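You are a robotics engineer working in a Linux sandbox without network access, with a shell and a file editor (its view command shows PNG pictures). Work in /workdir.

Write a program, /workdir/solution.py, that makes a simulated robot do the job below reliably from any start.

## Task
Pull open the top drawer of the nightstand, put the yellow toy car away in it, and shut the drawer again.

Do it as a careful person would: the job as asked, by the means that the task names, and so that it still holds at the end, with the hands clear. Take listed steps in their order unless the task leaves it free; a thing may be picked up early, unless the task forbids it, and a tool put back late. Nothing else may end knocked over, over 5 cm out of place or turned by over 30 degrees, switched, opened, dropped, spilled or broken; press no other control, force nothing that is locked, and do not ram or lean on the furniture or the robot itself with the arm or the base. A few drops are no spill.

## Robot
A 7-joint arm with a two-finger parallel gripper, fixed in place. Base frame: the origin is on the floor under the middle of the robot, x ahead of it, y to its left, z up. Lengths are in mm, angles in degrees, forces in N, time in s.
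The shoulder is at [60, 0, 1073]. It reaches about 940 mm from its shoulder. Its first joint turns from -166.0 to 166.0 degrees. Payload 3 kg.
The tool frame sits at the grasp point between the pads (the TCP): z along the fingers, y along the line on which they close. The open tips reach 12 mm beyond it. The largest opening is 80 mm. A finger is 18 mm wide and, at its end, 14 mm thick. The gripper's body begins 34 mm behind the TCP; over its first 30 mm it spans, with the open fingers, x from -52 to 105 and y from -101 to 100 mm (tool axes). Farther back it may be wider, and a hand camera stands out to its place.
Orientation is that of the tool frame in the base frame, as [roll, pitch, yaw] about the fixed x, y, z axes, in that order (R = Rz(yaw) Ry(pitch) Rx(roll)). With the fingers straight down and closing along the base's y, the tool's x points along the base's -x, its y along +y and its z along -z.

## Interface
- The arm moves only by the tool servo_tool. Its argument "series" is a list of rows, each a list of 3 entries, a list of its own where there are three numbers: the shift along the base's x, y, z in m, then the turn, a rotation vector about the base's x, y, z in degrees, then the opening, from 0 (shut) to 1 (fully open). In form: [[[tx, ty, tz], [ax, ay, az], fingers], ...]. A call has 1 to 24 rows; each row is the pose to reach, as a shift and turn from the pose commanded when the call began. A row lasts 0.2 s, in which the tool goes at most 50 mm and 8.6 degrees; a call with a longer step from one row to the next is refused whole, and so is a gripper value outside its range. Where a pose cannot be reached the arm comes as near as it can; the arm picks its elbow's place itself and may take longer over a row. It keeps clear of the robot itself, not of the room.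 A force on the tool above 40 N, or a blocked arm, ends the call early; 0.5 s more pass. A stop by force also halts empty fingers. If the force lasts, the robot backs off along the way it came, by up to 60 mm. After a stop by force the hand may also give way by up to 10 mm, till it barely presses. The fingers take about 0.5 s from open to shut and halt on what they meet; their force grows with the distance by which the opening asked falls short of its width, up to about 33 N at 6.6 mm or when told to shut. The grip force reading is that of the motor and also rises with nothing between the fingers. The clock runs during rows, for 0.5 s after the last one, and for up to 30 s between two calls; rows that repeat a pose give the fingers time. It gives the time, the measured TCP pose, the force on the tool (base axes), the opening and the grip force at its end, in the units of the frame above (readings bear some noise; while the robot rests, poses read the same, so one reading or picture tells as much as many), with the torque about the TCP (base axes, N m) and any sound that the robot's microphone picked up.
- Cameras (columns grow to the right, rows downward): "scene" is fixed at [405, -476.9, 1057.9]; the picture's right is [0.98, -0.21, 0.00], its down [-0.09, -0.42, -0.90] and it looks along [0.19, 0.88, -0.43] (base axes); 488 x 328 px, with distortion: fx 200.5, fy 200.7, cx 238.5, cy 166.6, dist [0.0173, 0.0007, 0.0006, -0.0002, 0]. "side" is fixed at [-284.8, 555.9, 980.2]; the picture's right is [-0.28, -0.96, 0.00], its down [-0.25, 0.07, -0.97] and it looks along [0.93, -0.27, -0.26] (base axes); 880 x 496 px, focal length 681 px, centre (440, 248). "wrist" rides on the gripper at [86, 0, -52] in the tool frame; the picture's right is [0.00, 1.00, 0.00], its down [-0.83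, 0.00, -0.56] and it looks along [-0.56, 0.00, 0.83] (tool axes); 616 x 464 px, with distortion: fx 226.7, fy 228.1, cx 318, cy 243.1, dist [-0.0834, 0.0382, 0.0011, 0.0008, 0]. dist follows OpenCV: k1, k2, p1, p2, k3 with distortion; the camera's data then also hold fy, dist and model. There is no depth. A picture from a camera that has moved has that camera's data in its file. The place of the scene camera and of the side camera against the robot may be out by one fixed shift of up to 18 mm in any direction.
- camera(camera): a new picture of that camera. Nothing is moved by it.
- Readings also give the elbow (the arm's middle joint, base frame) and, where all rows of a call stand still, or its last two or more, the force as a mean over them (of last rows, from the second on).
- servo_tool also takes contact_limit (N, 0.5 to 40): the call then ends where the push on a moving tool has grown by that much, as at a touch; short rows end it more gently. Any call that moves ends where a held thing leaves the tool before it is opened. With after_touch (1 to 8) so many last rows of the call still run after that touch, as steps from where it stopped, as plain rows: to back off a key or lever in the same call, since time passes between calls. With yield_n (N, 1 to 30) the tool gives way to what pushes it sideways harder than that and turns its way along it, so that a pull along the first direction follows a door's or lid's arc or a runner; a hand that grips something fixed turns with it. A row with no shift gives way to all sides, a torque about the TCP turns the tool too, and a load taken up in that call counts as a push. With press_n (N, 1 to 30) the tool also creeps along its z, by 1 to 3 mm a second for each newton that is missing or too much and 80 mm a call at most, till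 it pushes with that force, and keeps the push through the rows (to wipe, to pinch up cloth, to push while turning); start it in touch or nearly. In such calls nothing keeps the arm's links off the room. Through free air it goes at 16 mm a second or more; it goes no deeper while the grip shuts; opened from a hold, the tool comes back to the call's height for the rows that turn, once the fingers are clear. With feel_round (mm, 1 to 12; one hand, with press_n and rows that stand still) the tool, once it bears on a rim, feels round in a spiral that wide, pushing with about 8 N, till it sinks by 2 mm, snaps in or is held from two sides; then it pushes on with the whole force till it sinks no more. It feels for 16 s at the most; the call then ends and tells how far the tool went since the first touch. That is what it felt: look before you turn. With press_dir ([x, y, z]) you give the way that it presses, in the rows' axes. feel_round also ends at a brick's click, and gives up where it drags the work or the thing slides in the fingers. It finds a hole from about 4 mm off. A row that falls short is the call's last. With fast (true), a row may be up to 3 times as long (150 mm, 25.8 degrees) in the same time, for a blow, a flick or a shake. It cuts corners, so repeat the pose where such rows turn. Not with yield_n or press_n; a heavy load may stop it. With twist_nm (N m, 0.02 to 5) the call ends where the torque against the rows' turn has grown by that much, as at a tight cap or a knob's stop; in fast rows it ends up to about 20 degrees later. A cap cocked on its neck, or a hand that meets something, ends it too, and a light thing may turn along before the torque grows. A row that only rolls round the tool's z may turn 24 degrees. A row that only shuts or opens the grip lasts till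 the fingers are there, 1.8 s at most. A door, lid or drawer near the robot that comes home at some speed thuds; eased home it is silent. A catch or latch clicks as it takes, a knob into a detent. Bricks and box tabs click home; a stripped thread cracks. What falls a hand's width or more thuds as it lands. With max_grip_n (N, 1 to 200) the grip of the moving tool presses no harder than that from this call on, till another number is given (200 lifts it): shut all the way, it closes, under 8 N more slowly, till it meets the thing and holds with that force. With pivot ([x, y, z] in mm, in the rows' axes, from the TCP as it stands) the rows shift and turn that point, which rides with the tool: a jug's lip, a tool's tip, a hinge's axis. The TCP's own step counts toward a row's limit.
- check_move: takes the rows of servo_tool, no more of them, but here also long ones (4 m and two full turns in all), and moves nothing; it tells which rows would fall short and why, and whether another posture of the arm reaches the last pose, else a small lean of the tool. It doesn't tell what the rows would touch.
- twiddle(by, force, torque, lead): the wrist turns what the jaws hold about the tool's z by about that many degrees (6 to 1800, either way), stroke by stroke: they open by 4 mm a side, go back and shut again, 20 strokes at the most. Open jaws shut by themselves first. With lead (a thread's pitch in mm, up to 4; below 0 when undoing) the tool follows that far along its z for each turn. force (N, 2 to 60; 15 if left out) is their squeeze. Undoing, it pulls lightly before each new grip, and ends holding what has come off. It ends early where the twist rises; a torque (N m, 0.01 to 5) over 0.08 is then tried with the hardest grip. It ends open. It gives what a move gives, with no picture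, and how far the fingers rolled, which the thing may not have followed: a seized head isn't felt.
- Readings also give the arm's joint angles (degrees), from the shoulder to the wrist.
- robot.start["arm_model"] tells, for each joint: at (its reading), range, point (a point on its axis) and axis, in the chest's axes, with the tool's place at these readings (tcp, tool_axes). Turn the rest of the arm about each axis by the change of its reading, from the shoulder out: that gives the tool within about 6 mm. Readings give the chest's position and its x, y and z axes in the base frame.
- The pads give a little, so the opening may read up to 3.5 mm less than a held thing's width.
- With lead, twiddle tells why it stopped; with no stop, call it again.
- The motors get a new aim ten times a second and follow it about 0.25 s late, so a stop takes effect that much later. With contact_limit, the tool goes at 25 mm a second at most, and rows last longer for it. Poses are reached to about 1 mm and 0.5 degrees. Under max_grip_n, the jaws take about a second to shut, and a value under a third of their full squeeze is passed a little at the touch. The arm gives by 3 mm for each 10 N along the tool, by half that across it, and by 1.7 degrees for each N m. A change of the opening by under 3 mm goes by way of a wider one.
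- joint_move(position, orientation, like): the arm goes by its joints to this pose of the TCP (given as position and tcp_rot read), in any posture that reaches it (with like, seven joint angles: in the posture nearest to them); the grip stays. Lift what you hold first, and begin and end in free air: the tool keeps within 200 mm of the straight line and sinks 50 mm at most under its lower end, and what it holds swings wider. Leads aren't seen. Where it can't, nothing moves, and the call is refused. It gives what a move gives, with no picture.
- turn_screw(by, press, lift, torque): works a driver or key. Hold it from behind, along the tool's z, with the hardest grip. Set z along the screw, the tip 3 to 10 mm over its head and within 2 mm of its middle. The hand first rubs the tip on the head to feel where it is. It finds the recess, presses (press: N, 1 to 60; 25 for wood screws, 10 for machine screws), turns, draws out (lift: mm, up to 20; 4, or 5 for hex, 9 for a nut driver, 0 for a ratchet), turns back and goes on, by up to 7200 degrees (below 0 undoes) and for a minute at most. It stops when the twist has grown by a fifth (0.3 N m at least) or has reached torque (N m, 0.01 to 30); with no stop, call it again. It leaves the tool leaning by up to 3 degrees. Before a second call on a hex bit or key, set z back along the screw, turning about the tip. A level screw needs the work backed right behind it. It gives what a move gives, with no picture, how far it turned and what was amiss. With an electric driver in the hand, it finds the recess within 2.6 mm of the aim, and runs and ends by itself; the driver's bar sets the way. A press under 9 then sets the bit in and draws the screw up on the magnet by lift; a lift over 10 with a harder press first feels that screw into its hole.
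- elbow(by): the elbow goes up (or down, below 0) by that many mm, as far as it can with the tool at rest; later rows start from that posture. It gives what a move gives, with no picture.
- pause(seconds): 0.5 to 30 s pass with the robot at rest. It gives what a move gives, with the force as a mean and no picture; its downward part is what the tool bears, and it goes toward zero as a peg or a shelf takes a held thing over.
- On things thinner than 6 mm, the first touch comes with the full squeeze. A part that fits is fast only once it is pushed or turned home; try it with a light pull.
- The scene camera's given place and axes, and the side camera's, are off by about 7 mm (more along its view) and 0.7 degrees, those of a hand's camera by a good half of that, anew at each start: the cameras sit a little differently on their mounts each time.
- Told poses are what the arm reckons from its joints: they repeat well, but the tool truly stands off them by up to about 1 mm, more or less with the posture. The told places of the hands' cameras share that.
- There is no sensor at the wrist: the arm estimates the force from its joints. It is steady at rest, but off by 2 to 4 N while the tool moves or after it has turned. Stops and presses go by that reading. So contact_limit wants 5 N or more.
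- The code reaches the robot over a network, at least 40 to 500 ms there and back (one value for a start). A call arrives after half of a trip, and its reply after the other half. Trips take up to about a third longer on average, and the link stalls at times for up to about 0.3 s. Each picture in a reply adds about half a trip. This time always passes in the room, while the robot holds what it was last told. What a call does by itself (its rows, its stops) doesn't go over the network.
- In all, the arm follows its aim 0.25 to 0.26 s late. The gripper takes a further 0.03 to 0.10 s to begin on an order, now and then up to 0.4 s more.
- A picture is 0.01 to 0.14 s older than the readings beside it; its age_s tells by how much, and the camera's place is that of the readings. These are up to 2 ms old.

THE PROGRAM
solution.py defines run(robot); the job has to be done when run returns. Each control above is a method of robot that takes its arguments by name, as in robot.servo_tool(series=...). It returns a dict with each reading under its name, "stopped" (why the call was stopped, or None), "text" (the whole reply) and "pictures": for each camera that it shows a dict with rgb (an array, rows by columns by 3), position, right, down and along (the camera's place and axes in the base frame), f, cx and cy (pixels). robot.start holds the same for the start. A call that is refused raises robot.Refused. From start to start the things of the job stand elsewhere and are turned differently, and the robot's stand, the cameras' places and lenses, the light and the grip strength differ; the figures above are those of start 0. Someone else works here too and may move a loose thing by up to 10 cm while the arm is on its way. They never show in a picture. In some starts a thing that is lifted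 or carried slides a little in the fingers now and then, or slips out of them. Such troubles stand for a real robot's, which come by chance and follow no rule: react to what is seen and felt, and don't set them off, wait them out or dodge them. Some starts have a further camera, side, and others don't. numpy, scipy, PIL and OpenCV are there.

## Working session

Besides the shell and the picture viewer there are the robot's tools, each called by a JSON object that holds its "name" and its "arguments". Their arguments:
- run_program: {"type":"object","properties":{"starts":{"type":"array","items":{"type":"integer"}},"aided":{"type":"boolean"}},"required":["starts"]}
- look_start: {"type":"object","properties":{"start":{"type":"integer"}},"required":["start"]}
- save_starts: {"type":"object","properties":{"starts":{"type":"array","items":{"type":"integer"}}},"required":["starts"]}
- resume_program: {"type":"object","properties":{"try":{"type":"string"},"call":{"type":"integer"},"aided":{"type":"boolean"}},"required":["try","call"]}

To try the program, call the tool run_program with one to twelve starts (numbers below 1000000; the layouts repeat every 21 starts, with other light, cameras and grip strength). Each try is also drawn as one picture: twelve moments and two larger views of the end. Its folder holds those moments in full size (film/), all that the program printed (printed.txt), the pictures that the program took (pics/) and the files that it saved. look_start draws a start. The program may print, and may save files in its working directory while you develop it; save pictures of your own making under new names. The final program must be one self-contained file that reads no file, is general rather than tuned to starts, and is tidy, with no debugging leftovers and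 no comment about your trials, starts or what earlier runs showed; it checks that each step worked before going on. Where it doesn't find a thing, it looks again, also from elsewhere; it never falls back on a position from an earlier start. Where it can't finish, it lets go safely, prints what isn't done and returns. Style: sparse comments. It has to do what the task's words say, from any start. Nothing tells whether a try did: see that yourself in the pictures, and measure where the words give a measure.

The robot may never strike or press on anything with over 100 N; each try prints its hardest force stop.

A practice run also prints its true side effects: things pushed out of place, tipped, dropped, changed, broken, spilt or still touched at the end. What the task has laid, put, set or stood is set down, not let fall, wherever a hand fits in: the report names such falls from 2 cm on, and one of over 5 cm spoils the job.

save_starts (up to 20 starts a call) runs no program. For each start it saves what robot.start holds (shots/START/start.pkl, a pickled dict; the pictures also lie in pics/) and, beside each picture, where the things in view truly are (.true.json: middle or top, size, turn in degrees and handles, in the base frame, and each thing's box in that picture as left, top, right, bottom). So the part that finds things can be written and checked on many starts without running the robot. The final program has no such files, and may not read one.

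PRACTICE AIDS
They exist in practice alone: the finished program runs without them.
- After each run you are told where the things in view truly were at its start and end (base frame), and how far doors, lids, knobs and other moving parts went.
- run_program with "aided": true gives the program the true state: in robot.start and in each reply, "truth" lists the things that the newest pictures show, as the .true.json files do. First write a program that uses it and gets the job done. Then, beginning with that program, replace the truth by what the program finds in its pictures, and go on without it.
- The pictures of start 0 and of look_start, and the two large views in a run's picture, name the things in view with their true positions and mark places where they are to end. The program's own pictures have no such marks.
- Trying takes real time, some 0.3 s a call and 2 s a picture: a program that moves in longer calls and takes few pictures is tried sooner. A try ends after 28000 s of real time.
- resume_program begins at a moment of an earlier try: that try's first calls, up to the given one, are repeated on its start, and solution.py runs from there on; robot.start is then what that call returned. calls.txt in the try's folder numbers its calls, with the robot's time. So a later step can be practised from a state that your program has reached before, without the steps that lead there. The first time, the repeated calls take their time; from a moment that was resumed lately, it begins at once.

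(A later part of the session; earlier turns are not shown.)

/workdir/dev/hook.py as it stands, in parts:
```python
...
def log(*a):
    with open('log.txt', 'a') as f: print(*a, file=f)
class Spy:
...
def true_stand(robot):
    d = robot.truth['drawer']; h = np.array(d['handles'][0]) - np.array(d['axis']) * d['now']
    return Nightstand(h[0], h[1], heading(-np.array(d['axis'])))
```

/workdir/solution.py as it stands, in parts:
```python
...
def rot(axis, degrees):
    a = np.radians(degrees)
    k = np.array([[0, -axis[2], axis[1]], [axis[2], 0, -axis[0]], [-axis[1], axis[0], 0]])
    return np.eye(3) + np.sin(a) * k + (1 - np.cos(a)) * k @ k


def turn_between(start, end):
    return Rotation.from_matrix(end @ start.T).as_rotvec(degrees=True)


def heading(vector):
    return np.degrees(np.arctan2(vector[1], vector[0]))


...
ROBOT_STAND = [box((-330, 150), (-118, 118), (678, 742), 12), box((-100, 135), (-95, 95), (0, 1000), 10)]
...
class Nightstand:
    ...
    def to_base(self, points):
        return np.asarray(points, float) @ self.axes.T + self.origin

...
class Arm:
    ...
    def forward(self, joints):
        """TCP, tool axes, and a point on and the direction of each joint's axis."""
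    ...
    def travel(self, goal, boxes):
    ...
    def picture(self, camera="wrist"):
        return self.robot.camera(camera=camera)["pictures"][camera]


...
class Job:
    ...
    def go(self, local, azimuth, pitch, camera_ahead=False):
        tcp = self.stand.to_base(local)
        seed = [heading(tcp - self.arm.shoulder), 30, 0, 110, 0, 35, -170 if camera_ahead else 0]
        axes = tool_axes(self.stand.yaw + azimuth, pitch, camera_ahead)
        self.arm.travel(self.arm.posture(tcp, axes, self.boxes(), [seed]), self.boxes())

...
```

```bash
cd /workdir; cat src/c_arm.py src/d_vision.py src/f_job.py
```

```text
# ---------------------------------------------------------------- arm

class Arm:
    def __init__(self, robot):
        self.robot = robot
        self.state = robot.start
        self.opening = MAX_OPENING
        model, chest = robot.start["arm_model"], np.array(robot.start["chest position"])
        self.zero = np.array(model["at"])
        self.low, self.high = np.array(model["range"]).T
        self.points = np.array(model["point"]) + chest
        self.joint_axes = np.array([a / np.linalg.norm(a) for a in model["axis"]])
        self.zero_tcp = np.array(model["tcp"]) + chest
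        self.zero_axes = Rotation.from_matrix(np.transpose(model["tool_axes"])).as_matrix()
        self.shoulder = self.points[0]

    @property
    def tcp(self):
        return np.array(self.state["position"], float)

    @property
    def axes(self):
        return Rotation.from_euler("xyz", self.state["tcp_rot"], degrees=True).as_matrix()

    @property
    def joints(self):
        return np.array(self.state["joint angles"], float)

    @property
    def width(self):
        return self.state["width"]

    def forward(self, joints):
        """TCP, tool axes, and a point on and the direction of each joint's axis."""
        turn, shift, points, axes = np.eye(3), np.zeros(3), [], []
        for point, axis, angle in zip(self.points, self.joint_axes, joints - self.zero):
            points.append(turn @ point + shift)
            axes.append(turn @ axis)
            turn = turn @ rot(axis, angle)
            shift = points[-1] - turn @ point
        return turn @ self.zero_tcp + shift, turn @ self.zero_axes, points, axes

    def clearances(self, joints, boxes, opening):
        """TCP, tool axes and the room left between the arm and each box."""
        tcp, axes, points, pivots = self.forward(joints)
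        hand = HAND + HAND_SPREAD * opening
        forearm = points[5] - FOREARM[:, :1] * pivots[4] + FOREARM[:, 1:2] * pivots[5]
        centres = np.vstack([hand[:, :3] @ axes.T + tcp, forearm])
        radii = np.r_[hand[:, 3], FOREARM[:, 2]]
        return tcp, axes, (box_distances(centres, boxes) - radii[:, None]).min(0)

    def solve(self, residual, seeds):
        """Joint angles (of one or several postures in a row) with the least residual, and its cost."""
        count = len(seeds[0]) // 7
        low, high = np.tile(self.low + 0.5, count), np.tile(self.high - 0.5, count)
        fits = [least_squares(residual, np.clip(seed, low + 1, high - 1), bounds=(low, high),
                              x_scale=10, ftol=1e-4, max_nfev=70) for seed in seeds]
        best = min(fits, key=lambda fit: fit.cost)
        return best.x, best.cost

    def strain(self, joints):
        """Residuals that keep the elbow up and the joints off their ends."""
        near_end = beyond(np.maximum(self.low - joints, joints - self.high), -10)
        return np.r_[joints[2] * 0.04, near_end * 0.15]

    def posture(self, tcp, axes, boxes, seeds, room=25):
        """A posture close to the given pose that leaves room around the arm."""
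        def residual(joints):
            at, turned, clear = self.clearances(joints, boxes, self.opening)
            return np.r_[(at - tcp) * 0.1, turn_between(turned, axes) * 0.2, beyond(room, clear), self.strain(joints)]
        return self.solve(residual, seeds)[0]

    def route(self, goal, boxes, room=25):
        """Waypoints in joint space that lead to goal clear of the boxes."""
        start = self.joints
        ends = [(q, self.clearances(q, boxes, self.opening)[2]) for q in (start, goal)]

        def free(a, b):
            for q in np.linspace(a, b, int(np.abs(b - a).max() / 2) + 3)[1:]:
                needed = np.min([clear - 1.5 + 0.3 * np.abs(q - end).max() for end, clear in ends], axis=0)
                if (self.clearances(q, boxes, self.opening)[2] < np.minimum(needed, room)).any():
                    return False
            return True

        if free(start, goal):
            return [goal]
        rng = np.random.default_rng(0)
        vias = start + (goal - start) * rng.uniform(0, 1, (1500, 1))
        vias += rng.normal(size=(1500, 7)) * rng.uniform(0.1, 1, (1500, 1)) * [15, 25, 8, 25, 30, 25, 30]
        vias = np.clip(vias, self.low + 5, self.high - 5)
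        for via in sorted(vias, key=lambda q: np.linalg.norm(q - start) + np.linalg.norm(goal - q)):
            if free(via, start) and free(via, goal):
                return [via, goal]
        raise Failed("no clear way for the arm")

    def travel(self, goal, boxes):
        for waypoint in self.route(goal, boxes):
            steps = int(np.ceil((np.abs(waypoint - self.joints) / [50, 40, 50, 50, 60, 60, 100]).max()))
            for joints in np.linspace(self.joints, waypoint, steps + 1)[1:]:
                tcp, axes = self.forward(joints)[:2]
                self.state = self.robot.joint_move(
                    position=tcp.tolist(), like=joints.tolist(),
                    orientation=Rotation.from_matrix(axes).as_euler("xyz", degrees=True).tolist())
                if self.state["stopped"]:
                    raise Failed("the arm was stopped on its way")

    def move(self, tcp, axes=None, step=25, **options):
        """Straight move in rows of `step` mm. Returns why it was stopped, or None."""
        axes = self.axes if axes is None else axes
        for _ in range(6):
            shift, turn = tcp - self.tcp, turn_between(self.axes, axes)
            count = int(max(np.linalg.norm(shift) / step, np.linalg.norm(turn) / 6)) + 1
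            rows = [[(shift * k / count / 1000).tolist(), (turn * k / count).tolist(), self.opening / MAX_OPENING]
                    for k in range(1, min(count, 24) + 1)]
            self.state = self.robot.servo_tool(series=rows, **options)
            if self.state["stopped"] or count <= 24:
                break
        return self.state["stopped"]

    def fingers(self, opening, **options):
        self.opening = opening
        self.state = self.robot.servo_tool(series=[[[0, 0, 0], [0, 0, 0], opening / MAX_OPENING]] * 2, **options)

    def picture(self, camera="wrist"):
        return self.robot.camera(camera=camera)["pictures"][camera]


# ---------------------------------------------------------------- cameras

def project(picture, points):
    d = np.asarray(points, float) - picture["position"]
    depth = d @ picture["along"]
    safe = np.maximum(depth, 1e-3)
    x, y = np.clip(d @ picture["right"] / safe, -3, 3), np.clip(d @ picture["down"] / safe, -3, 3)
    k1, k2, p1, p2, k3 = picture.get("dist", np.zeros(5))
    r2 = np.minimum(x * x + y * y, 3.5)
    gain = 1 + k1 * r2 + k2 * r2 ** 2 + k3 * r2 ** 3
    column = picture["f"] * (x * gain + 2 * p1 * x * y + p2 * (r2 + 2 * x * x)) + picture["cx"]
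    row = picture.get("fy", picture["f"]) * (y * gain + p1 * (r2 + 2 * y * y) + 2 * p2 * x * y) + picture["cy"]
    return np.stack([column, row], -1), depth


def in_view(picture, pixels, depth):
    rows, columns = picture["rgb"].shape[:2]
    return (depth > 20) & (pixels > 5).all(-1) & (pixels < [columns - 6, rows - 6]).all(-1)


def remounted(picture, mount):
    """The picture with its camera shifted and turned (in its own axes) by the mount's error."""
    axes = np.column_stack([picture["right"], picture["down"], picture["along"]])
    right, down, along = (axes @ Rotation.from_rotvec(mount[3:], degrees=True).as_matrix()).T
    return dict(picture, position=picture["position"] + axes @ mount[:3], right=right, down=down, along=along)


def log_grey(picture):
    return np.log(picture["rgb"].astype(np.float32).mean(2) + 8)


# ---------------------------------------------------------------- finding the nightstand

CELL, POOL = 3.0, 3
SEARCH_YAW, SEARCH_V, SEARCH_U = np.arange(-135, 135, 1.5), np.arange(-801, 801, CELL), np.arange(351, 999, CELL)


def front_votes(picture, lift=0.0):
    """How well each pose (yaw, v, u) explains the dark drawer gaps and the bright handle bars."""
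    grey = log_grey(picture)
    ridge = cv2.GaussianBlur(grey, (0, 0), 0.7) - cv2.GaussianBlur(grey, (0, 0), 2.0)
    ridge = np.clip(ridge / np.sqrt(cv2.GaussianBlur(ridge ** 2, (0, 0), 5) + 0.008 ** 2), -2, 2)
    knots = np.arange(-1100, 1101, 8 * CELL)
    xs, ys = np.meshgrid(knots, knots)
    corner = knots[0] - 3.5 * CELL

    def from_above(heights):
        total = 0
        for z in heights:
            pixels, depth = project(picture, np.stack([xs, ys, np.full_like(xs, z + lift)], -1))
            pixels[depth < 50] = np.nan
            pixels = cv2.resize(pixels.astype(np.float32), None, fx=8, fy=8)
            total = total + cv2.remap(ridge, np.nan_to_num(pixels, nan=-9), None, cv2.INTER_LINEAR)
        return total / len(heights)

    def support(response):
        return np.sqrt(np.maximum(response + 0.1, 0))

    maps = np.dstack([from_above(GAP_HEIGHTS[:5]), from_above(BAR_HEIGHTS),
                      from_above(np.r_[470:620:15, 285:430:15, 100:245:30])])
    half, votes = round(DRAWER_HALF / CELL), []
    for yaw in SEARCH_YAW:
        turn = rot(Z, yaw)[:2, :2]
        warp = np.c_[turn, (turn @ [SEARCH_U[0], SEARCH_V[0]] - corner) / CELL]
        level, bars, upright = cv2.split(cv2.warpAffine(
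            maps, warp, (len(SEARCH_U), len(SEARCH_V)), flags=cv2.INTER_LINEAR | cv2.WARP_INVERSE_MAP))
        gaps = support(-cv2.blur(level, (1, 2 * half)))
        gaps *= support(-(np.roll(upright, half, 0) + np.roll(upright, -half, 0)) / 2)
        bars = cv2.dilate(cv2.blur(bars, (1, round(BAR_LENGTH / CELL))), np.ones((1, 3)))
        score = np.roll(gaps, -round(FRONT / CELL), 1) * support(bars)
        eye_u, eye_v = picture["position"][:2] @ turn
        score *= SEARCH_U - eye_u > 80 + 0.25 * np.abs(SEARCH_V[:, None] - eye_v)  # not seen edge-on
        votes.append(cv2.dilate(score, np.ones((POOL, POOL)))[1::POOL, 1::POOL].copy())
    return np.array(votes)


def tolerant_votes(picture, on_wrist):
    if on_wrist:
        votes = front_votes(picture)
        return 0.8 * ndimage.maximum_filter(votes, 3) + 0.2 * votes
    votes = np.max([front_votes(picture, lift) for lift in (-14, 0, 14)], axis=0)
    return 0.9 * ndimage.maximum_filter(votes, (5, 9, 9)) + 0.1 * votes


def front_lines():
    """Points on the front's lines, their directions, and whether each is a dark gap or an edge."""
    lines = [((FRONT, -175, z), (FRONT, 175, z), 16, True) for z in GAP_HEIGHTS[:5]]
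    lines += [((TOP_FRONT, -270, z), (TOP_FRONT, 270, z), 20, False) for z in (TOP, TOP_UNDER)]
    for side in (-1, 1):
        for upper, lower in zip(GAP_HEIGHTS[::2], GAP_HEIGHTS[1::2]):
            lines.append(((FRONT, side * DRAWER_HALF, upper - 8), (FRONT, side * DRAWER_HALF, lower + 8), 10, True))
        lines.append(((TOP_FRONT + 10, side * TOP_HALF, TOP), (TOP_FRONT + 200, side * TOP_HALF, TOP), 10, False))
    points = np.vstack([np.linspace(a, b, n) for a, b, n, _ in lines])
    directions = np.vstack([[np.sign(np.subtract(b, a))] * n for a, b, n, _ in lines])
    return points, directions, np.concatenate([[gap] * n for _, _, n, gap in lines])


def trace_lines(picture, points, directions, is_gap, reach):
    """The nearest line pixel within `reach` of each point, the line's normal there, and a weight."""
    pixels, depth = project(picture, points)
    along = project(picture, points + directions)[0] - pixels
    along /= np.linalg.norm(along, axis=1, keepdims=True) + 1e-9
    normal = along[:, ::-1] * [1, -1]
    offsets = np.arange(-reach - 4, reach + 4.01, 0.25)
    grid = (pixels[:, None, None] + offsets[:, None, None] * normal[:, None, None]
            + np.arange(-3.0, 4.0)[:, None] * along[:, None, None])
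    profile = ndimage.map_coordinates(log_grey(picture), [grid[..., 1], grid[..., 0]], order=1, mode="nearest").mean(2)
    valley = ndimage.gaussian_filter1d(profile - profile.mean(1, keepdims=True), 4, order=2) * 16
    edge = np.abs(ndimage.gaussian_filter1d(profile, 4, order=1)) * 4
    response, offsets = np.where(is_gap[:, None], valley, edge)[:, 16:-16], offsets[16:-16]
    peak, strength = response.argmax(1), response.max(1)
    seen = in_view(picture, pixels, depth) & (pixels[:, 1] < FINGER_ROW)
    found = seen & (peak > 0) & (peak < len(offsets) - 1) & (strength > 0.008)
    return pixels + normal * offsets[peak, None], normal, np.minimum(strength / 0.03, 1) * found, seen


def fit_front(stand, mount, pictures):
    """Refine the nightstand's pose and the wrist camera's mount. Also gives the share of gaps that fit."""
    points, directions, is_gap = front_lines()
    values = np.r_[stand.origin[:2], stand.yaw, mount]

    def misses(values):
        placed = Nightstand(*values[:3]).to_base(points)
        return np.array([((project(remounted(picture, values[3:]), placed)[0] - pixels) * normal).sum(1)
                         for picture, (pixels, normal, _, _) in zip(pictures, traces)])

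    for reach in (6, 4, 3, 2, 2):
        stand = Nightstand(*values[:3])
        traces = [trace_lines(remounted(picture, values[3:]), stand.to_base(points), directions @ stand.axes.T,
                              is_gap, reach) for picture in pictures]
        weights = np.array([trace[2] for trace in traces])
        values = least_squares(lambda v: np.r_[(misses(v) * weights).ravel(), v[3:6] / 5, v[6:] / 0.6],
                               values, loss="soft_l1", f_scale=0.3).x
    seen = np.array([trace[3] for trace in traces]) & is_gap
    fitting = (np.abs(misses(values)) < 1) & (weights > 0) & seen
    return Nightstand(*values[:3]), values[3:], fitting.sum() / max(seen.sum(), 1)


# ---------------------------------------------------------------- the job

PULL = 240.0
HANDLE_OPENING = 40.0


class Job:
    def __init__(self, robot):
        self.arm = Arm(robot)
        self.cameras = robot.start["pictures"]
        self.stand = None
        self.mount = np.zeros(6)
        self.views = []
        self.out = 0.0

    def boxes(self):
        return self.stand.obstacles(self.out)

    def look(self):
        return remounted(self.arm.picture(), self.mount)

    def go(self, local, azimuth, pitch, camera_ahead=False):
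        tcp = self.stand.to_base(local)
        seed = [heading(tcp - self.arm.shoulder), 30, 0, 110, 0, 35, -170 if camera_ahead else 0]
        axes = tool_axes(self.stand.yaw + azimuth, pitch, camera_ahead)
        self.arm.travel(self.arm.posture(tcp, axes, self.boxes(), [seed]), self.boxes())

    def refine(self):
        self.views.append(self.arm.picture())
        self.stand, self.mount, share = fit_front(self.stand, self.mount, self.views)
        return share

    def find_nightstand(self):
        arm = self.arm
        votes = sum(tolerant_votes(picture, name == "wrist") for name, picture in self.cameras.items())

        def best():
            cell = np.unravel_index(votes.argmax(), votes.shape)
            yaw = SEARCH_YAW[cell[0]]
            x, y, _ = rot(Z, yaw) @ [SEARCH_U[cell[2] * POOL + 1], SEARCH_V[cell[1] * POOL + 1], 0]
            self.stand = Nightstand(x, y, yaw)
            return cell

        best()
        azimuth = heading(self.stand.origin - arm.shoulder)
        for azimuth in (azimuth, 0, 45, -45, 90, -90):
            arm.travel(np.array([azimuth, -18, 0, 140, 0, 48, 0], float), np.array(ROBOT_STAND))
            latest = tolerant_votes(arm.picture(), True)
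            votes = votes + latest
            if latest[best()] > max(0.45, 0.8 * latest.max()):
                break
        else:
            raise Failed("the nightstand was not found")
        for side in (1, -1):
            self.go((-180, side * 70, 770), -side * 15, 80)
            self.views.append(arm.picture())
            votes = votes + 2 * tolerant_votes(self.views[-1], True)
        best()
        self.stand, self.mount, share = fit_front(self.stand, self.mount, self.views)
        if share < 0.5:
            raise Failed("the drawer fronts were not made out")

    def plan_handle(self):
        """Postures that hold the bar the same way with the drawer shut and pulled out."""
        arm, stand = self.arm, self.stand
        shut, pulled = stand.obstacles(0, False), stand.obstacles(PULL, False)

        def residual(both):
            tcp, axes, clear = arm.clearances(both[:7], shut, HANDLE_OPENING)
            end, end_axes, end_clear = arm.clearances(both[7:], pulled, HANDLE_OPENING)
            off, (_, closing, along) = (tcp - stand.handle(0)) @ stand.axes, axes.T @ stand.axes
            pitch = np.degrees(np.arctan2(-along[2], along[0]))
            depth = off @ rot(Y, pitch)[:, 0]
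            return np.r_[closing[1] * 300, off @ closing * 3, (depth - 1) * 0.8, off[1] * 0.06,
                         beyond(abs(off[1]), 24), (pitch - 10) * 0.1, along[1] * 2,
                         (end - tcp + stand.inward * PULL + axes[:, 2] * 35) * 0.5, turn_between(axes, end_axes),
                         beyond(6, clear), beyond(15, end_clear) * 0.3, arm.strain(both[:7]), arm.strain(both[7:])]

        azimuth = heading(stand.origin - arm.shoulder)
        seeds = [[azimuth - side * 15, 85, 0, 70, side * 145, 55, roll, azimuth - side * 25, 78, 0, 115, side * 135, 85, roll]
                 for side in (-1, 1) for roll in (-90, 90)]
        both, cost = arm.solve(residual, seeds)
        return both[:7], both[7:], cost
```

```bash
cd /workdir; cat dev/hook.py dev/e2.py dev/e4.py dev/lib.py dev/mp.py; cat runs/006_start12/log.txt | cut -c1-260
```

```text
import pickle as _pk, time as _time
np.set_printoptions(precision=1, suppress=True, linewidth=200)
_LOG = []
def log(*a):
    with open('log.txt', 'a') as f: print(*a, file=f)
class Spy:
    def __init__(s, r): s.r = r; s.start = r.start; s.Refused = r.Refused; s.truth = {}; s.n = 0; s.note(r.start)
    def note(s, r):
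        for t in r.get('truth', []) or []:
            if t['name'] == 'top nightstand drawer' and 'handles' in t: s.truth['drawer'] = t
            if t['name'] == 'toy car' and t['centre'][2] not in (747, 826): s.truth['car'] = t
    def __getattr__(s, name):
        def call(**kw):
            try: r = getattr(s.r, name)(**kw)
            except s.r.Refused as e:
                log('REFUSED', name, str(e)[:300]); raise
            s.note(r)
            if name == 'camera':
                s.n += 1; _pk.dump((r['pictures'][kw['camera']], dict(s.truth)), open('shot%02d.pkl' % s.n, 'wb'))
                c = s.truth.get('car', {}); log('shot', s.n, kw['camera'], c.get('centre', ''), c.get('yaw', ''), c.get('tilt', ''), s.truth.get('drawer', {}).get('now', ''))
            elif 'position' in r:
                extra = [l for l in r['text'].split('\n') if l.split(':')[0] not in ('t', 'position', 'tcp_rot', 'wrist_force', 'wrist_torque', 'width', 'grip_force', 'joint angles', 'elbow', 'chest position', 'chest axes', "joints allow a turn about the tool's z of", 'stops so far')]
                log(name[:5], r['t'], r['position'], np.round(r['joint angles']).astype(int), 'F', r['wrist_force'], 'w', r['width'], r['grip_force'], ' | '.join(extra)[:260])
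            return r
        return call

def true_stand(robot):
    d = robot.truth['drawer']; h = np.array(d['handles'][0]) - np.array(d['axis']) * d['now']
    return Nightstand(h[0], h[1], heading(-np.array(d['axis'])))
def run(robot):
    robot=Spy(robot); j=Job(robot); a=j.arm
    j.find_nightstand(); log('stand',j.stand.origin,j.stand.yaw,j.mount,robot.truth['drawer']['handles'])
    qg,qe,c=j.plan_handle(); log(qg,qe,c)
    p,R=a.forward(qg)[:2]
    a.fingers(HANDLE_OPENING)
    a.travel(a.posture(p-j.stand.inward*110,R,j.boxes(),[(qg+qe)/2]),j.boxes())
    sh=j.refine(); log('stand',j.stand.origin,j.stand.yaw,j.mount,sh)
    qg,qe,c=j.plan_handle(); log(qg,qe,c)
    p,R=a.forward(qg)[:2]; log('grasp',p)
    a.move(p-R[:,2]*35,R); a.move(p,R,step=6,contact_limit=12); a.picture()
    a.fingers(0); a.picture(); a.picture('side')
    for d in (20,120,240): 
        if a.move(p-j.stand.inward*d,R,step=10): return
    j.out=240
    a.fingers(HANDLE_OPENING)
    a.move(a.tcp-R[:,2]*35); a.picture()
    j.go((-150,0,780),0,90); a.picture()
    j.go((-150,0,780),0,60,True); a.picture(); a.picture('side')
    car=j.stand.to_local(robot.truth['car']['centre']); az=heading(j.stand.to_base(car)-a.shoulder)-j.stand.yaw
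    a.fingers(80)
    j.go(car-rot(Z,az)@X*90+[0,0,130],az,50,True); a.picture(); a.picture('side')
    j.go(car-rot(Z,az)@X*40+[0,0,55],az,50,True); a.picture(); a.picture('side')
def run(robot):
    robot=Spy(robot); j=Job(robot); a=j.arm; j.stand=true_stand(robot)
    c=np.array(robot.truth['car']['centre']); l=rot(Z,robot.truth['car']['yaw'])@X
    car=j.stand.to_local(c); az=heading(c-a.shoulder)-j.stand.yaw
    j.go(car-rot(Z,az)@X*70+[0,0,130],az,55,True); a.picture()
    target=c-l*3+[0,0,8]; B=j.boxes()
    best=[]
    for w in (0,30,60,80):
        def res(q):
            p,R,cl=a.clearances(q,B,w)
            tip=p+R@[-6,-(w/2+5),9]-Z*3
            return np.r_[(tip-target),asin(R[2,1])*.2,R[:2,2]*2,beyond(0,cl)*3,a.strain(q),beyond(42,q[3])*.1]
        q,cost=a.solve(res,[[az+j.stand.yaw,75,0,45,0,35,-180]]); log(w,q,cost,res(q)[:4]); best.append((cost,w,q))
    cost,w,q=min(best,key=lambda t:t[0]); p,R=a.forward(q)[:2]
    a.fingers(w)
    a.move(p-R[:,2]*25+Z*25,R); a.move(p+Z*6,R,step=10); a.picture(); log('aim',p)
    a.move(p-Z*6,R,step=1,contact_limit=5); a.picture()
    d=j.stand.axes@[-1,.25,0]
    p=a.tcp
    for k in range(1,6):
        a.move(p+d*8*k,R,step=2); a.picture()
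    a.move(a.tcp+Z*40); a.picture()
import pickle,json,glob,numpy as np,cv2
from scipy.spatial.transform import Rotation as Rot
def load(i): return pickle.load(open(f'/workdir/shots/{i}/start.pkl','rb'))
def truth(i):
    th={}
    for f in glob.glob(f'/workdir/shots/{i}/pics/*.true.json'):
        for t in json.load(open(f))['things']:
            th[(t['name'],tuple(t['centre']))]=t
    d=[t for t in th.values() if t['name']=='top nightstand drawer'][0]
    cs=[t for t in th.values() if t['name']=='toy car' and t['centre'][2]<720]
    h=np.array(d['handles'][0]); yaw=np.arctan2(-d['axis'][1],-d['axis'][0])
    return h,yaw,(cs[0] if cs else None)
def NF(h,yaw):
    R=Rot.from_euler('z',yaw).as_matrix(); o=np.array([h[0],h[1],0.])
    return R,o
def project(p,P):
    d=np.asarray(P,float)-p['position']
    z=d@p['along']; x=d@p['right']/z; y=d@p['down']/z
    k=p.get('dist')
    if k is not None:
        r2=x*x+y*y; g=1+k[0]*r2+k[1]*r2*r2+k[4]*r2**3
        x,y=x*g+2*k[2]*x*y+k[3]*(r2+2*x*x), y*g+k[2]*(r2+2*y*y)+2*k[3]*x*y
    return np.stack([p['f']*x+p['cx'],p.get('fy',p['f'])*y+p['cy']],-1),z
def ortho(p,P):
    uv,z=project(p,P); uv=uv.astype(np.float32); uv[z<10]=-100
    return cv2.remap(p['rgb'],uv[...,0],uv[...,1],cv2.INTER_CUBIC)
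from scipy import ndimage as ndi
from scipy.optimize import least_squares
def loadpic(f):
    p=json.load(open(f[:-4]+'.json'))
    for k in ('position','right','down','along','dist'):
        if k in p: p[k]=np.array(p[k],float)
    p['rgb']=cv2.imread(f)[:,:,::-1].copy(); return p
def corr(p,c):
    A=np.column_stack([p['right'],p['down'],p['along']]); B=A@Rot.from_rotvec(c[3:6],degrees=True).as_matrix()
    return dict(p,position=p['position']+A@c[:3],right=B[:,0],down=B[:,1],along=B[:,2])
def gray(p): return np.log(p['rgb'].astype(np.float32).mean(2)+8)
def search(p,G,P,D,kind,k):
    uv,z=project(p,P); t=project(p,P+D)[0]-uv; t/=np.linalg.norm(t,axis=1)[:,None]; n=t[:,::-1]*[1,-1]
    s=np.arange(-k-4,k+4.01,.25)
    pts=uv[:,None,None]+s[None,:,None,None]*n[:,None,None]+np.arange(-3,4.)[None,None,:,None]*t[:,None,None]
    prof=ndi.map_coordinates(G,[pts[...,1],pts[...,0]],order=1,mode='nearest').mean(2)
    r2=ndi.gaussian_filter1d(prof,4,axis=1,order=2)*16; r1=np.abs(ndi.gaussian_filter1d(prof,4,axis=1,order=1))*4
    r=np.where(kind[:,None]==0,r2,np.where(kind[:,None]==1,-r2,r1))[:,16:-16]; s=s[16:-16]
    j=r.argmax(1); h,w=G.shape
    ok=(j>0)&(j<len(s)-1)&(z>20)&(uv[:,0]>5)&(uv[:,0]<w-5)&(uv[:,1]>5)&(uv[:,1]<h-5)
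    return uv+n*s[j][:,None],n,r.max(1)*ok
def ray(p,uv):
    K=np.array([[p['f'],0,p['cx']],[0,p.get('fy',p['f']),p['cy']],[0,0,1]])
    xy=cv2.undistortPoints(np.array(uv,float).reshape(-1,1,2),K,np.array(p.get('dist',np.zeros(5)),float)).reshape(-1,2)
    d=xy[:,:1]*p['right']+xy[:,1:]*p['down']+p['along']; return d/np.linalg.norm(d,axis=1)[:,None]
import sys,cv2,numpy as np
cols=int(sys.argv[1]); sc=float(sys.argv[2])
ims=[]
for f in sys.argv[3:]:
    im=cv2.imread(f); im=cv2.resize(im,(int(616*sc),int(464*sc)),interpolation=cv2.INTER_AREA if sc<1 else cv2.INTER_CUBIC)
    cv2.putText(im,'/'.join(f.split('/')[1::2])[:-4],(5,15),0,0.45,(0,255,0)); ims.append(im)
while len(ims)%cols: ims.append(ims[0]*0)
cv2.imwrite('/workdir/dev/c.png',np.vstack([np.hstack(ims[k:k+cols]) for k in range(0,len(ims),cols)]))
joint 5.2 [614.4, 91.8, 867.3] [  8  18   1 130  -3  25 -69] F [-0.5, 1.7, 2.1] w 80.1 0.1 
joint 7.9 [722.1, 80.9, 780.3] [   4   42    3  109   -9   16 -148] F [0.3, 2.0, 2.1] w 80.1 0.1 
joint 9.4 [821.7, 99.0, 834.0] [   3   48    4   95   -7    8 -181] F [1.6, 1.1, 1.1] w 80.1 0.1 
shot 1 wrist [926.0, 122.0, 703.0] 91.0 0 -0.0
0 [   6.1   88.9    1.1   39.   -17.    11.3 -156. ] 1.1618117366752292 [-0.1 -0.1  0.  -0.7]
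30 [  10.2   86.1   -9.4   42.7  -22.5   14.2 -135.7] 0.9381283810374261 [-0.  -0.   0.  -0.2]
60 [   7.2   85.1   -1.8   39.8  -26.6   27.7 -132.2] 0.6177834484842529 [-0.  -0.   0.  -0.1]
80 [   7.2   83.8   -1.3   40.2  -25.9   33.6 -127.3] 0.49830428766381074 [-0.  -0.   0.  -0.1]
servo 11.2 [821.6, 99.2, 834.0] [   3   48    4   95   -7    7 -181] F [2.7, 1.2, 1.6] w 80.1 0.0 mean force: [2.78, 1.12, 1.54]
servo 13.4 [896.1, 84.3, 771.6] [  20   73  -21   58    1   28 -137] F [0.8, -0.1, 1.4] w 80.1 0.0 
servo 15.0 [906.8, 77.0, 731.0] [  16   83  -20   44    0   31 -136] F [3.0, 0.3, 1.9] w 80.1 0.0 
shot 2 wrist [926.0, 122.0, 703.0] 91.0 0 -0.0
aim [906.7  78.2 724.4]
servo 17.6 [907.0, 78.1, 725.2] [  15   85  -20   42    0   31 -136] F [-0.6, 0.4, 0.8] w 80.1 0.1 stopped in row 9: the force on the tool changed by as much as was asked; the commanded pose now lies on the row's line, as far along as the tool got
shot 3 wrist [926.0, 122.0, 703.0] 91.0 0 -0.0
servo 19.4 [899.7, 74.7, 725.0] [  16   81  -20   49    0   28 -136] F [0.4, 0.5, 1.4] w 80.1 0.1 
shot 4 wrist [922.0, 119.0, 703.0] 90.0 1 -0.0
servo 21.2 [893.2, 68.3, 725.5] [  17   79  -20   54    0   26 -137] F [1.2, -0.9, 0.8] w 80.1 0.1 
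shot 5 wrist [915.0, 113.0, 703.0] 88.0 0 -0.0
servo 22.9 [885.8, 66.3, 725.3] [  18   76  -20   59    0   23 -137] F [0.6, -1.0, 0.5] w 80.1 0.0 
shot 6 wrist [909.0, 111.0, 704.0] 88.0 5 -0.0
servo 24.7 [878.7, 61.0, 725.3] [  18   74  -20   63    0   21 -137] F [-0.5, 1.0, 2.9] w 80.1 0.1 
shot 7 wrist [902.0, 105.0, 704.0] 88.0 5 -0.0
servo 26.5 [871.6, 56.8, 725.0] [  18   73  -20   66   -1   19 -137] F [-0.2, 1.8, 2.3] w 80.1 0.0 
shot 8 wrist [895.0, 101.0, 704.0] 88.0 5 -0.0
servo 27.8 [870.7, 56.5, 764.0] [  19   67  -19   71   -2   20 -138] F [-1.6, -0.5, 0.1] w 80.1 0.0 
shot 9 wrist [890.0, 100.0, 703.0] 87.0 0 -0.0
```

```bash
cd /workdir; ls runs/006_start12 runs/006_start12/pics runs/004_start20 runs/004_start20/pics; python3 dev/mp.py 3 0.8 $(ls runs/006_start12/pics/*wrist.png | sed -n '2,10p'); cat dev/g1.py
```

```text
runs/004_start20:
calls.txt
film
film.png
log.txt
pics
printed.txt
shot01.pkl
shot02.pkl
shot03.pkl
shot04.pkl
shot05.pkl
shot06.pkl
shot07.pkl
shot08.pkl
shot09.pkl
shot10.pkl
shot11.pkl
shot12.pkl
shot13.pkl
shot14.pkl
shot15.pkl
solution.py

runs/004_start20/pics:
000_scene.json
000_scene.png
000_side.json
000_side.png
000_wrist.json
000_wrist.png
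003_wrist.json
003_wrist.png
006_wrist.json
006_wrist.png
009_wrist.json
009_wrist.png
015_wrist.json
015_wrist.png
019_wrist.json
019_wrist.png
021_wrist.json
021_wrist.png
022_side.json
022_side.png
030_wrist.json
030_wrist.png
035_wrist.json
035_wrist.png
040_wrist.json
040_wrist.png
041_side.json
041_side.png
045_wrist.json
045_wrist.png
046_side.json
046_side.png
049_wrist.json
049_wrist.png
050_side.json
050_side.png

runs/006_start12:
calls.txt
film
film.png
log.txt
pics
printed.txt
shot01.pkl
shot02.pkl
shot03.pkl
shot04.pkl
shot05.pkl
shot06.pkl
shot07.pkl
shot08.pkl
shot09.pkl
solution.py

runs/006_start12/pics:
000_scene.json
000_scene.png
000_side.json
000_side.png
000_wrist.json
000_wrist.png
005_wrist.json
005_wrist.png
010_wrist.json
010_wrist.png
013_wrist.json
013_wrist.png
015_wrist.json
015_wrist.png
017_wrist.json
017_wrist.png
020_wrist.json
020_wrist.png
022_wrist.json
022_wrist.png
024_wrist.json
024_wrist.png
026_wrist.json
026_wrist.png
from lib import *
from col import *
import sys
np.set_printoptions(precision=0,suppress=True,linewidth=200)
MARG=np.array([.5,3,5,6,8,8,8,10,10,10,10,10.])
for i in range(21):
    s=load(i);h,yaw,car=truth(i);K=Kin(s);N,o=NF(h,yaw)
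    c=np.array(car['centre']);l=rot(Z,car['yaw'])@X;az=np.degrees(np.arctan2(c[1],c[0]-60))
    print(i,'car',(c-o)@N,round((car['yaw']-np.degrees(yaw)+90)%180-90),'r',round(np.hypot(c[0]-60,c[1])),'azN',round(az-np.degrees(yaw)),end=' ')
    for mode in 'WL':
        a=l if mode=='W' else np.cross(Z,l); b=np.cross(Z,a); H=hand(46 if mode=='W' else 80)
        def res(q,info=False):
            S,p,R=spheres(K,q,H); d=(sdf((S[:,:3]-o)@N)-S[:,3:]-MARG)
            pad=p+R[:,2]*6-R[:,0]*4*R[2,0]-c
            al=np.degrees(np.arcsin(R[:,1]@a)); roll=np.degrees(np.arcsin(R[2,1])); pitch=np.degrees(np.arcsin(-R[2,2]))
            lim=20 if mode=='W' else 6
            if info: return f"{mode} al {al:3.0f} roll {roll:3.0f} pit {pitch:2.0f} off {pad@a:3.0f} {pad@b:3.0f} {pad[2]:3.0f} pen {d.min():.0f}"
            return np.r_[al*.25*(1 if mode=='W' else 3),roll*.4*(1 if mode=='W' else 3),R[0,2]*2,R[1,2]*2,pad@a*.15,max(0,abs(pad@a)-lim),pad@b,(pad[2]+2)*1,np.minimum(d.min(0),0)*4]
        best=None
        for q7 in (-180,-130,0,90):
            r=least_squares(res,[az,75,0,45,0,35,q7],bounds=(K.lo+.5,K.hi-.5),max_nfev=60)
            if best is None or r.cost<best.cost: best=r
        print('|',res(best.x,True),'c %.0f'%best.cost,end=' ')
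    print(flush=True)
```

View /workdir/dev/c.png

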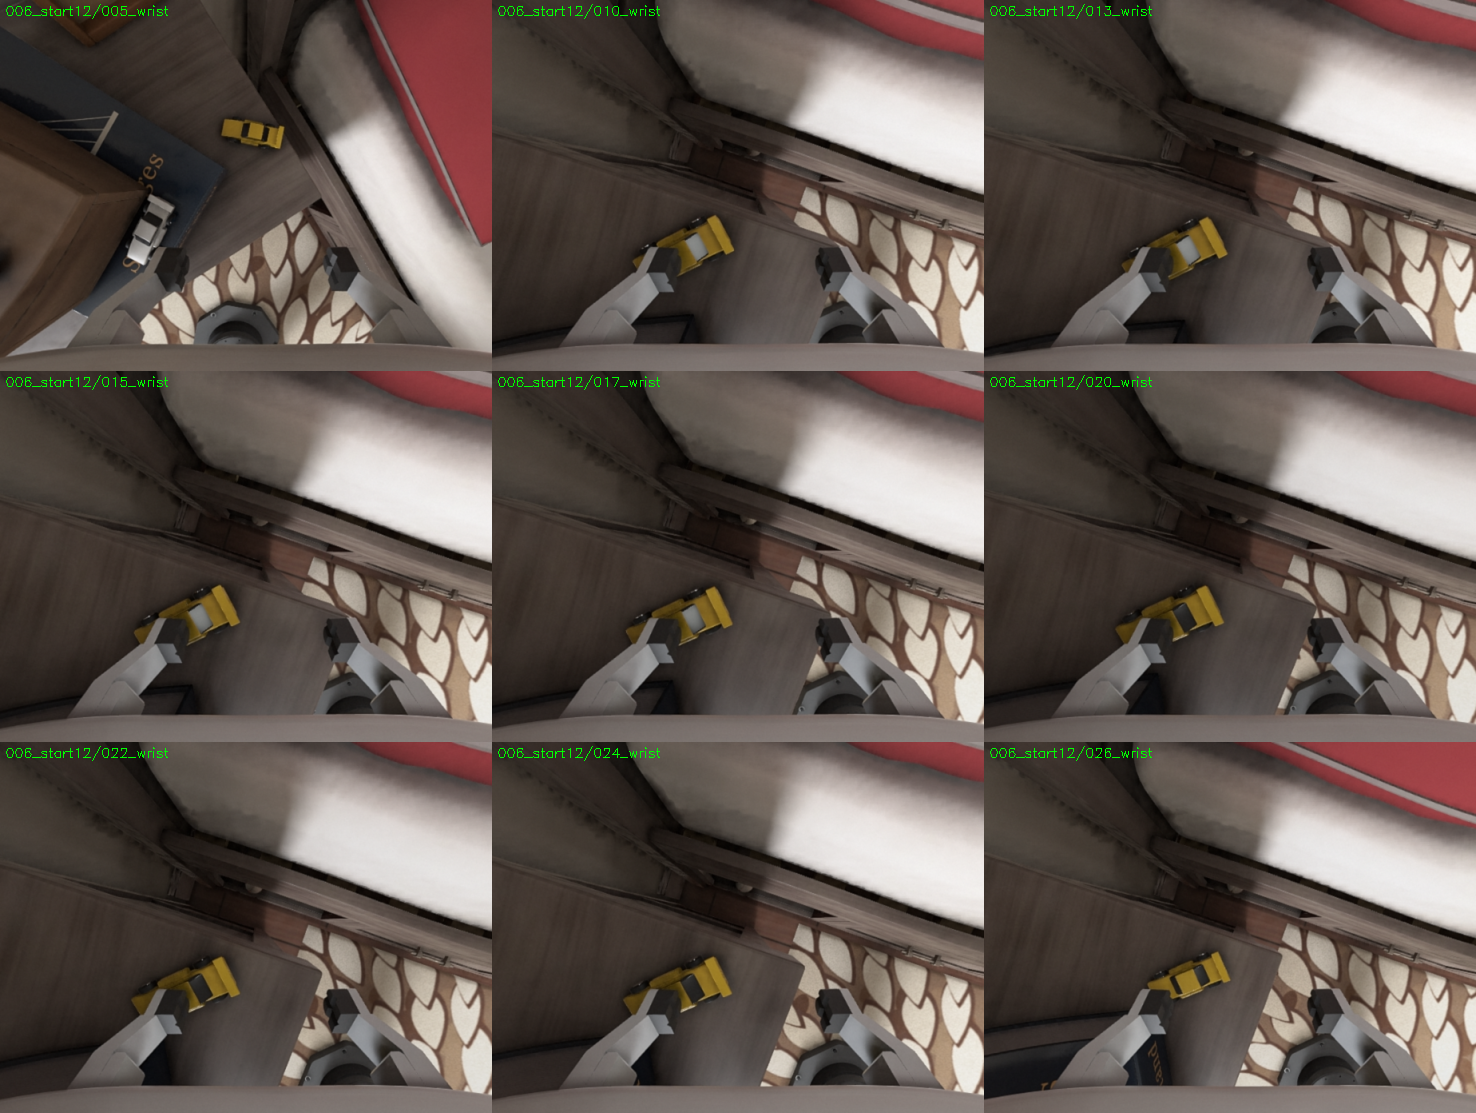

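```bash
cd /workdir; python3 dev/mp.py 3 0.8 runs/004_start20/pics/{021_wrist,030_wrist,035_wrist,040_wrist,041_side,045_wrist}.png; cat runs/004_start20/log.txt | cut -c1-160; cd dev; time python3 g1.py
```

```text
joint 7.8 [339.6, 380.7, 1076.8] [ 53 -18   1 140   0  48   0] F [-3.8, -2.9, 0.1] w 80.0 0.0 
shot 1 wrist [732.0, 492.0, 703.0] 83.0 0 -0.0
joint 10.5 [370.6, 483.8, 948.9] [ 57  10   0 128  -8  34  24] F [-0.6, -1.0, 0.4] w 80.0 0.2 
joint 12.1 [345.0, 550.3, 769.7] [ 63  38   0 115 -17  19  48] F [-0.3, -2.9, -0.4] w 80.0 0.0 
shot 2 wrist [732.0, 492.0, 703.0] 83.0 0 -0.0
joint 15.4 [443.8, 451.3, 770.5] [ 50  35   0 123   7  12 -17] F [-1.8, -2.7, 0.2] w 80.0 0.1 
shot 3 wrist [732.0, 492.0, 703.0] 83.0 0 -0.0
stand [520.3 620.    0. ] 45.2258281244338 [-0.9 -1.2  6.3  0.5 -0.1  0. ] [[519.0, 620.0, 542.0]]
[  55.4   98.5   -3.8   47.1 -162.6   42.7   83.3] [  72.    75.3   -5.   117.2 -154.3   85.9   99.5] 8.315789587951585
servo 19.7 [443.6, 451.4, 770.3] [ 50  35   0 123   7  12 -17] F [-0.6, -2.2, -0.5] w 40.0 0.1 mean force: [-0.46, -2.31, -0.8]
joint 21.9 [415.2, 423.8, 651.8] [ 56  51  -4 110 -47  29  21] F [-2.6, -3.8, -1.1] w 40.0 0.1 
joint 23.9 [472.3, 416.5, 585.9] [  63   68   -8   98 -101   46   59] F [-1.7, -2.7, -2.0] w 40.0 0.0 
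joint 26.0 [457.3, 523.6, 542.7] [  69   83  -12   86 -156   62   96] F [-0.7, -4.3, 0.2] w 40.0 0.0 
shot 4 wrist [732.0, 492.0, 703.0] 83.0 0 -0.0
stand [521.2 620.2   0. ] 45.28339574890995 [-1.6 -0.8  6.2  0.4 -0.1 -0.1] 0.8562091503267973
[  54.3   98.4   -1.8   46.8 -161.2   42.    79.8] [  78.8   75.6   -8.7  116.6 -148.3   81.3  102.9] 9.52197648616438
grasp [536.1 601.2 542.8]
servo 30.5 [511.0, 578.1, 551.5] [  64   90  -12   66 -155   49   90] F [-0.3, -4.4, -1.6] w 40.0 0.0 
servo 32.5 [535.5, 601.8, 542.3] [  55   99   -2   46 -160   42   80] F [-0.7, 0.2, -2.4] w 40.0 0.0 
shot 5 wrist [732.0, 492.0, 703.0] 83.0 0 -0.0
servo 34.9 [535.7, 601.6, 541.8] [  55   99   -2   46 -161   42   80] F [-1.3, -1.0, 0.1] w 10.2 21.6 mean force: [-0.82, -0.12, -0.54]
shot 6 wrist [732.0, 492.0, 703.0] 83.0 0 0.0
shot 7 side [732.0, 492.0, 703.0] 83.0 0 0.0
servo 36.5 [522.3, 588.0, 541.7] [  60   94   -8   57 -158   46   86] F [0.4, 4.9, -8.9] w 10.2 22.0 
servo 39.4 [451.0, 516.3, 541.9] [  66   82   -8   89 -157   64   92] F [-1.4, 5.3, -12.6] w 10.2 22.0 
servo 42.4 [366.1, 431.9, 542.0] [  70   76   -5  111 -154   80   97] F [-2.4, 6.6, -15.8] w 10.2 21.8 
servo 45.2 [366.9, 432.3, 540.7] [  70   77   -5  110 -154   80   97] F [0.3, 0.8, 0.1] w 40.3 0.1 mean force: [-0.27, -0.35, -0.6]
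servo 46.3 [341.9, 407.2, 554.3] [  71   74   -4  118 -153   85   98] F [0.7, 0.9, 0.2] w 40.3 0.0 
shot 8 wrist [732.0, 492.0, 703.0] 83.0 0 
joint 49.1 [374.5, 274.7, 555.5] [  64   69   -1  118 -108   67   70] F [-1.3, 2.6, -1.6] w 40.3 0.0 
joint 51.2 [364.6, 347.5, 628.2] [ 60  54   0 114 -54  50  40] F [-0.8, 1.4, -0.4] w 40.3 0.1 
joint 53.3 [415.5, 513.6, 780.6] [ 55  39   0 109   0  32  10] F [-0.1, 2.1, 1.1] w 40.3 0.0 
shot 9 wrist [732.0, 492.0, 703.0] 83.0 0 
joint 56.2 [404.3, 535.5, 774.1] [ 57  39   1 114  10  17 -58] F [-1.5, 0.6, -0.7] w 40.3 0.1 
joint 58.6 [405.9, 536.2, 773.7] [  58   40    1  118   17    1 -124] F [-0.4, -0.3, 0.8] w 40.3 0.0 
joint 61.0 [416.0, 513.8, 780.0] [  66   40   -6  124   17  -14 -181] F [-2.2, 0.9, -2.5] w 40.3 0.0 
shot 10 wrist [732.0, 492.0, 703.0] 83.0 0 
shot 11 side [732.0, 492.0, 703.0] 83.0 0 
servo 62.6 [416.1, 513.9, 779.9] [  66   40   -6  124   17  -14 -180] F [-2.3, 1.0, -2.8] w 80.0 0.0 mean force: [-2.14, 1.15, -2.72]
joint 64.3 [659.5, 438.9, 833.3] [  36   46    0  105   -1  -11 -180] F [-3.3, 0.0, -0.7] w 80.0 0.0 
shot 12 wrist [732.0, 492.0, 703.0] 83.0 0 
shot 13 side [732.0, 492.0, 703.0] 83.0 0 
joint 66.9 [700.0, 468.3, 757.9] [  30   64    1   79  -51   -4 -135] F [-2.7, -0.3, -0.6] w 80.0 0.0 
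shot 14 wrist [732.0, 492.0, 703.0] 83.0 0 
shot 15 side [732.0, 492.0, 703.0] 83.0 0 
0 car [ 112. -254.  703.] 21 r 860 azN -16 | W al   1 roll   0 pit 50 off   1  -0  -2 pen 2 c 1 | L al   5 roll  -5 pit 53 off  -7  -3   2 pen -0 c 38 
1 car [ 160. -251.  703.] -34 r 826 azN -13 | W al   0 roll  -2 pit 72 off   1   0  -2 pen -0 c 0 | L al  -3 roll  -2 pit 52 off   6  -1  -2 pen 0 c 7 
2 car [  44. -243.  703.] 19 r 773 azN -17 | W al  -0 roll  -0 pit 90 off   0  -0  -2 pen 3 c 0 | L al  -0 roll  -0 pit 90 off   0  -0  -2 pen 3 c 0 
3 car [  78. -261.  703.] -14 r 865 azN -13 | W al  -0 roll  -0 pit 59 off   1   0  -2 pen 2 c 1 | L al -28 roll -12 pit 48 off  -7 -12   6 pen -0 c 425 
4 car [ 166. -248.  703.] 24 r 831 azN -12 | W al   2 roll  -2 pit 60 off  -5   0  -2 pen 0 c 1 | L al  -1 roll  -1 pit 67 off   6   0  -1 pen -0 c 2 
5 car [  66. -250.  703.] 80 r 797 azN -24 | W al   0 roll  -0 pit 81 off  -0  -0  -2 pen 2 c 0 | L al   0 roll   0 pit 88 off  -0   0  -2 pen 3 c 0 
6 car [  62. -248.  703.] 2 r 845 azN -31 | W al  -0 roll  -0 pit 65 off   1  -0  -2 pen 2 c 0 | L al   3 roll  -3 pit 57 off  -6  -2  -0 pen -0 c 13 
7 car [ 157. -243.  703.] 73 r 848 azN -19 | W al  25 roll -12 pit 63 off   2  -2   3 pen -0 c 46 | L al  -3 roll  -2 pit 67 off  -9  -3   1 pen -0 c 20 
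8 car [  55. -247.  703.] 67 r 784 azN -17 | W al  -0 roll  -0 pit 90 off   0   0  -2 pen 3 c 0 | L al  -0 roll  -0 pit nan off  -0  -0  -2 pen 2 c 0 
9 car [ 155. -230.  703.] 12 r 876 azN -40 | W al -40 roll  -8 pit 57 off -21   1   4 pen -0 c 81 | L al  -8 roll  -6 pit 59 off  12   6   8 pen -0 c 131 
10 car [  98. -242.  703.] -63 r 776 azN -17 | W al  -0 roll   0 pit nan off   0  -0  -2 pen 3 c 0 | L al  -0 roll  -0 pit 90 off  -0  -0  -2 pen 3 c 0 
11 car [ 133. -249.  703.] 9 r 860 azN -15 | W al  -0 roll   0 pit 51 off   1  -0  -2 pen -0 c 1 | L al  17 roll  -7 pit 52 off  -6  -9   2 pen -0 c 172 
12 car [ 135. -240.  703.] 46 r 875 azN -37 | W al -37 roll  13 pit 46 off -21   5   4 pen -0 c 93 | L al  -1 roll   4 pit 56 off   9   3   7 pen -0 c 59 
13 car [ 130. -238.  703.] 11 r 794 azN -12 | W al  -1 roll   1 pit 82 off  -2  -0  -2 pen -0 c 0 | L al  -0 roll  -0 pit 87 off   0   0  -2 pen 3 c 0 
14 car [ 101. -230.  703.] 8 r 868 azN -20 | W al  -0 roll  -0 pit 48 off   2  -0  -2 pen 1 c 1 | L al -12 roll  11 pit 54 off  -9  -9   6 pen -0 c 200 
15 car [  46. -243.  703.] -16 r 837 azN -19 | W al  -0 roll  -0 pit 73 off   0  -0  -2 pen 2 c 0 | L al -11 roll  11 pit 66 off   3  -6  -0 pen 12 c 142 
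16 car [  95. -224.  703.] 4 r 834 azN -38 | W al  -0 roll  -0 pit 69 off   0  -0  -2 pen 2 c 0 | L al   1 roll  -2 pit 71 off  -6  -1   1 pen -0 c 8 
17 car [ 211. -245.  703.] 61 r 874 azN -11 | W al  12 roll  20 pit 54 off  23  -5   7 pen -0 c 105 | L al  -1 roll  -4 pit 56 off  -7  -1   2 pen -0 c 23 
18 car [ 184. -231.  703.] 5 r 845 azN -11 | W al   1 roll   3 pit 70 off  -6   0  -1 pen 0 c 2 | L al -10 roll  -8 pit 63 off   7   6   3 pen -0 c 111 
19 car [ 102. -245.  703.] -9 r 847 azN -16 | W al   1 roll   0 pit 62 off   2   0  -2 pen -0 c 1 | L al  18 roll  -8 pit 53 off  -5  -7   4 pen -0 c 189 
20 car [  60. -241.  703.] 38 r 833 azN -9 | W al   0 roll  -0 pit 67 off  -1   0  -2 pen 2 c 0 | L al   0 roll   1 pit 73 off   6   0  -1 pen -0 c 3 /workdir/dev/g1.py:15: RuntimeWarning: invalid value encountered in arcsin
  al=np.degrees(np.arcsin(R[:,1]@a)); roll=np.degrees(np.arcsin(R[2,1])); pitch=np.degrees(np.arcsin(-R[2,2]))

real	0m35.085s
user	0m34.833s
sys	0m0.111s
```

View /workdir/dev/c.png

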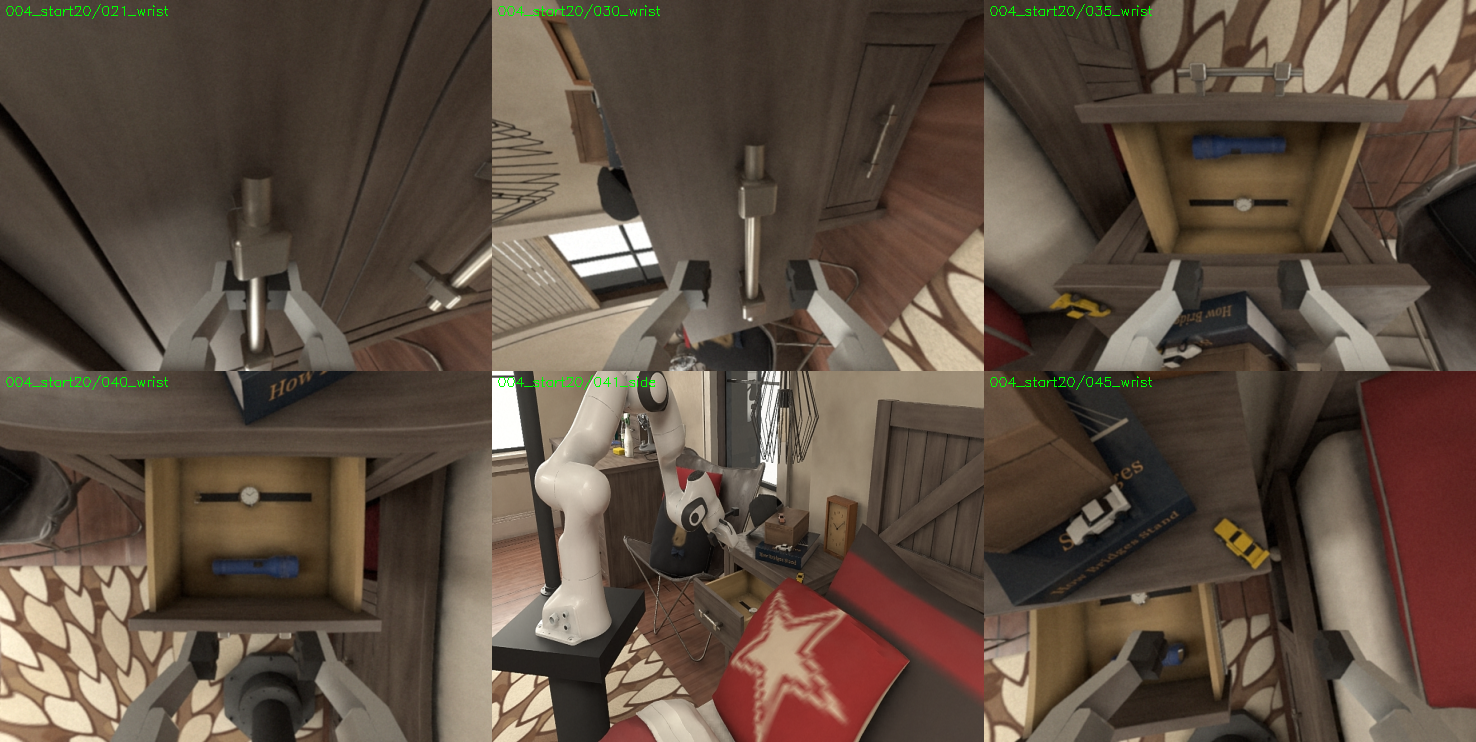

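```bash
cd /workdir; cat > dev/e5.py <<'E'
def run(robot):
    robot=Spy(robot); j=Job(robot); a=j.arm; j.stand=true_stand(robot)
    spot=np.array([120,-230,703.]); az=heading(j.stand.to_base(spot)-a.shoulder)-j.stand.yaw
    a.travel(np.array([heading(j.stand.origin-a.shoulder), -18, 0, 140, 0, 48, 0], float), np.array(ROBOT_STAND))
    j.go(spot-rot(Z,az)@X*80+[0,0,130],az,58,True); a.picture()
    log('model error', a.tcp-a.forward(a.joints)[0], turn_between(a.forward(a.joints)[1],a.axes))
E
cat src/[a-f]_*.py dev/hook.py dev/e5.py > solution.py
```

```text
(no output)
```

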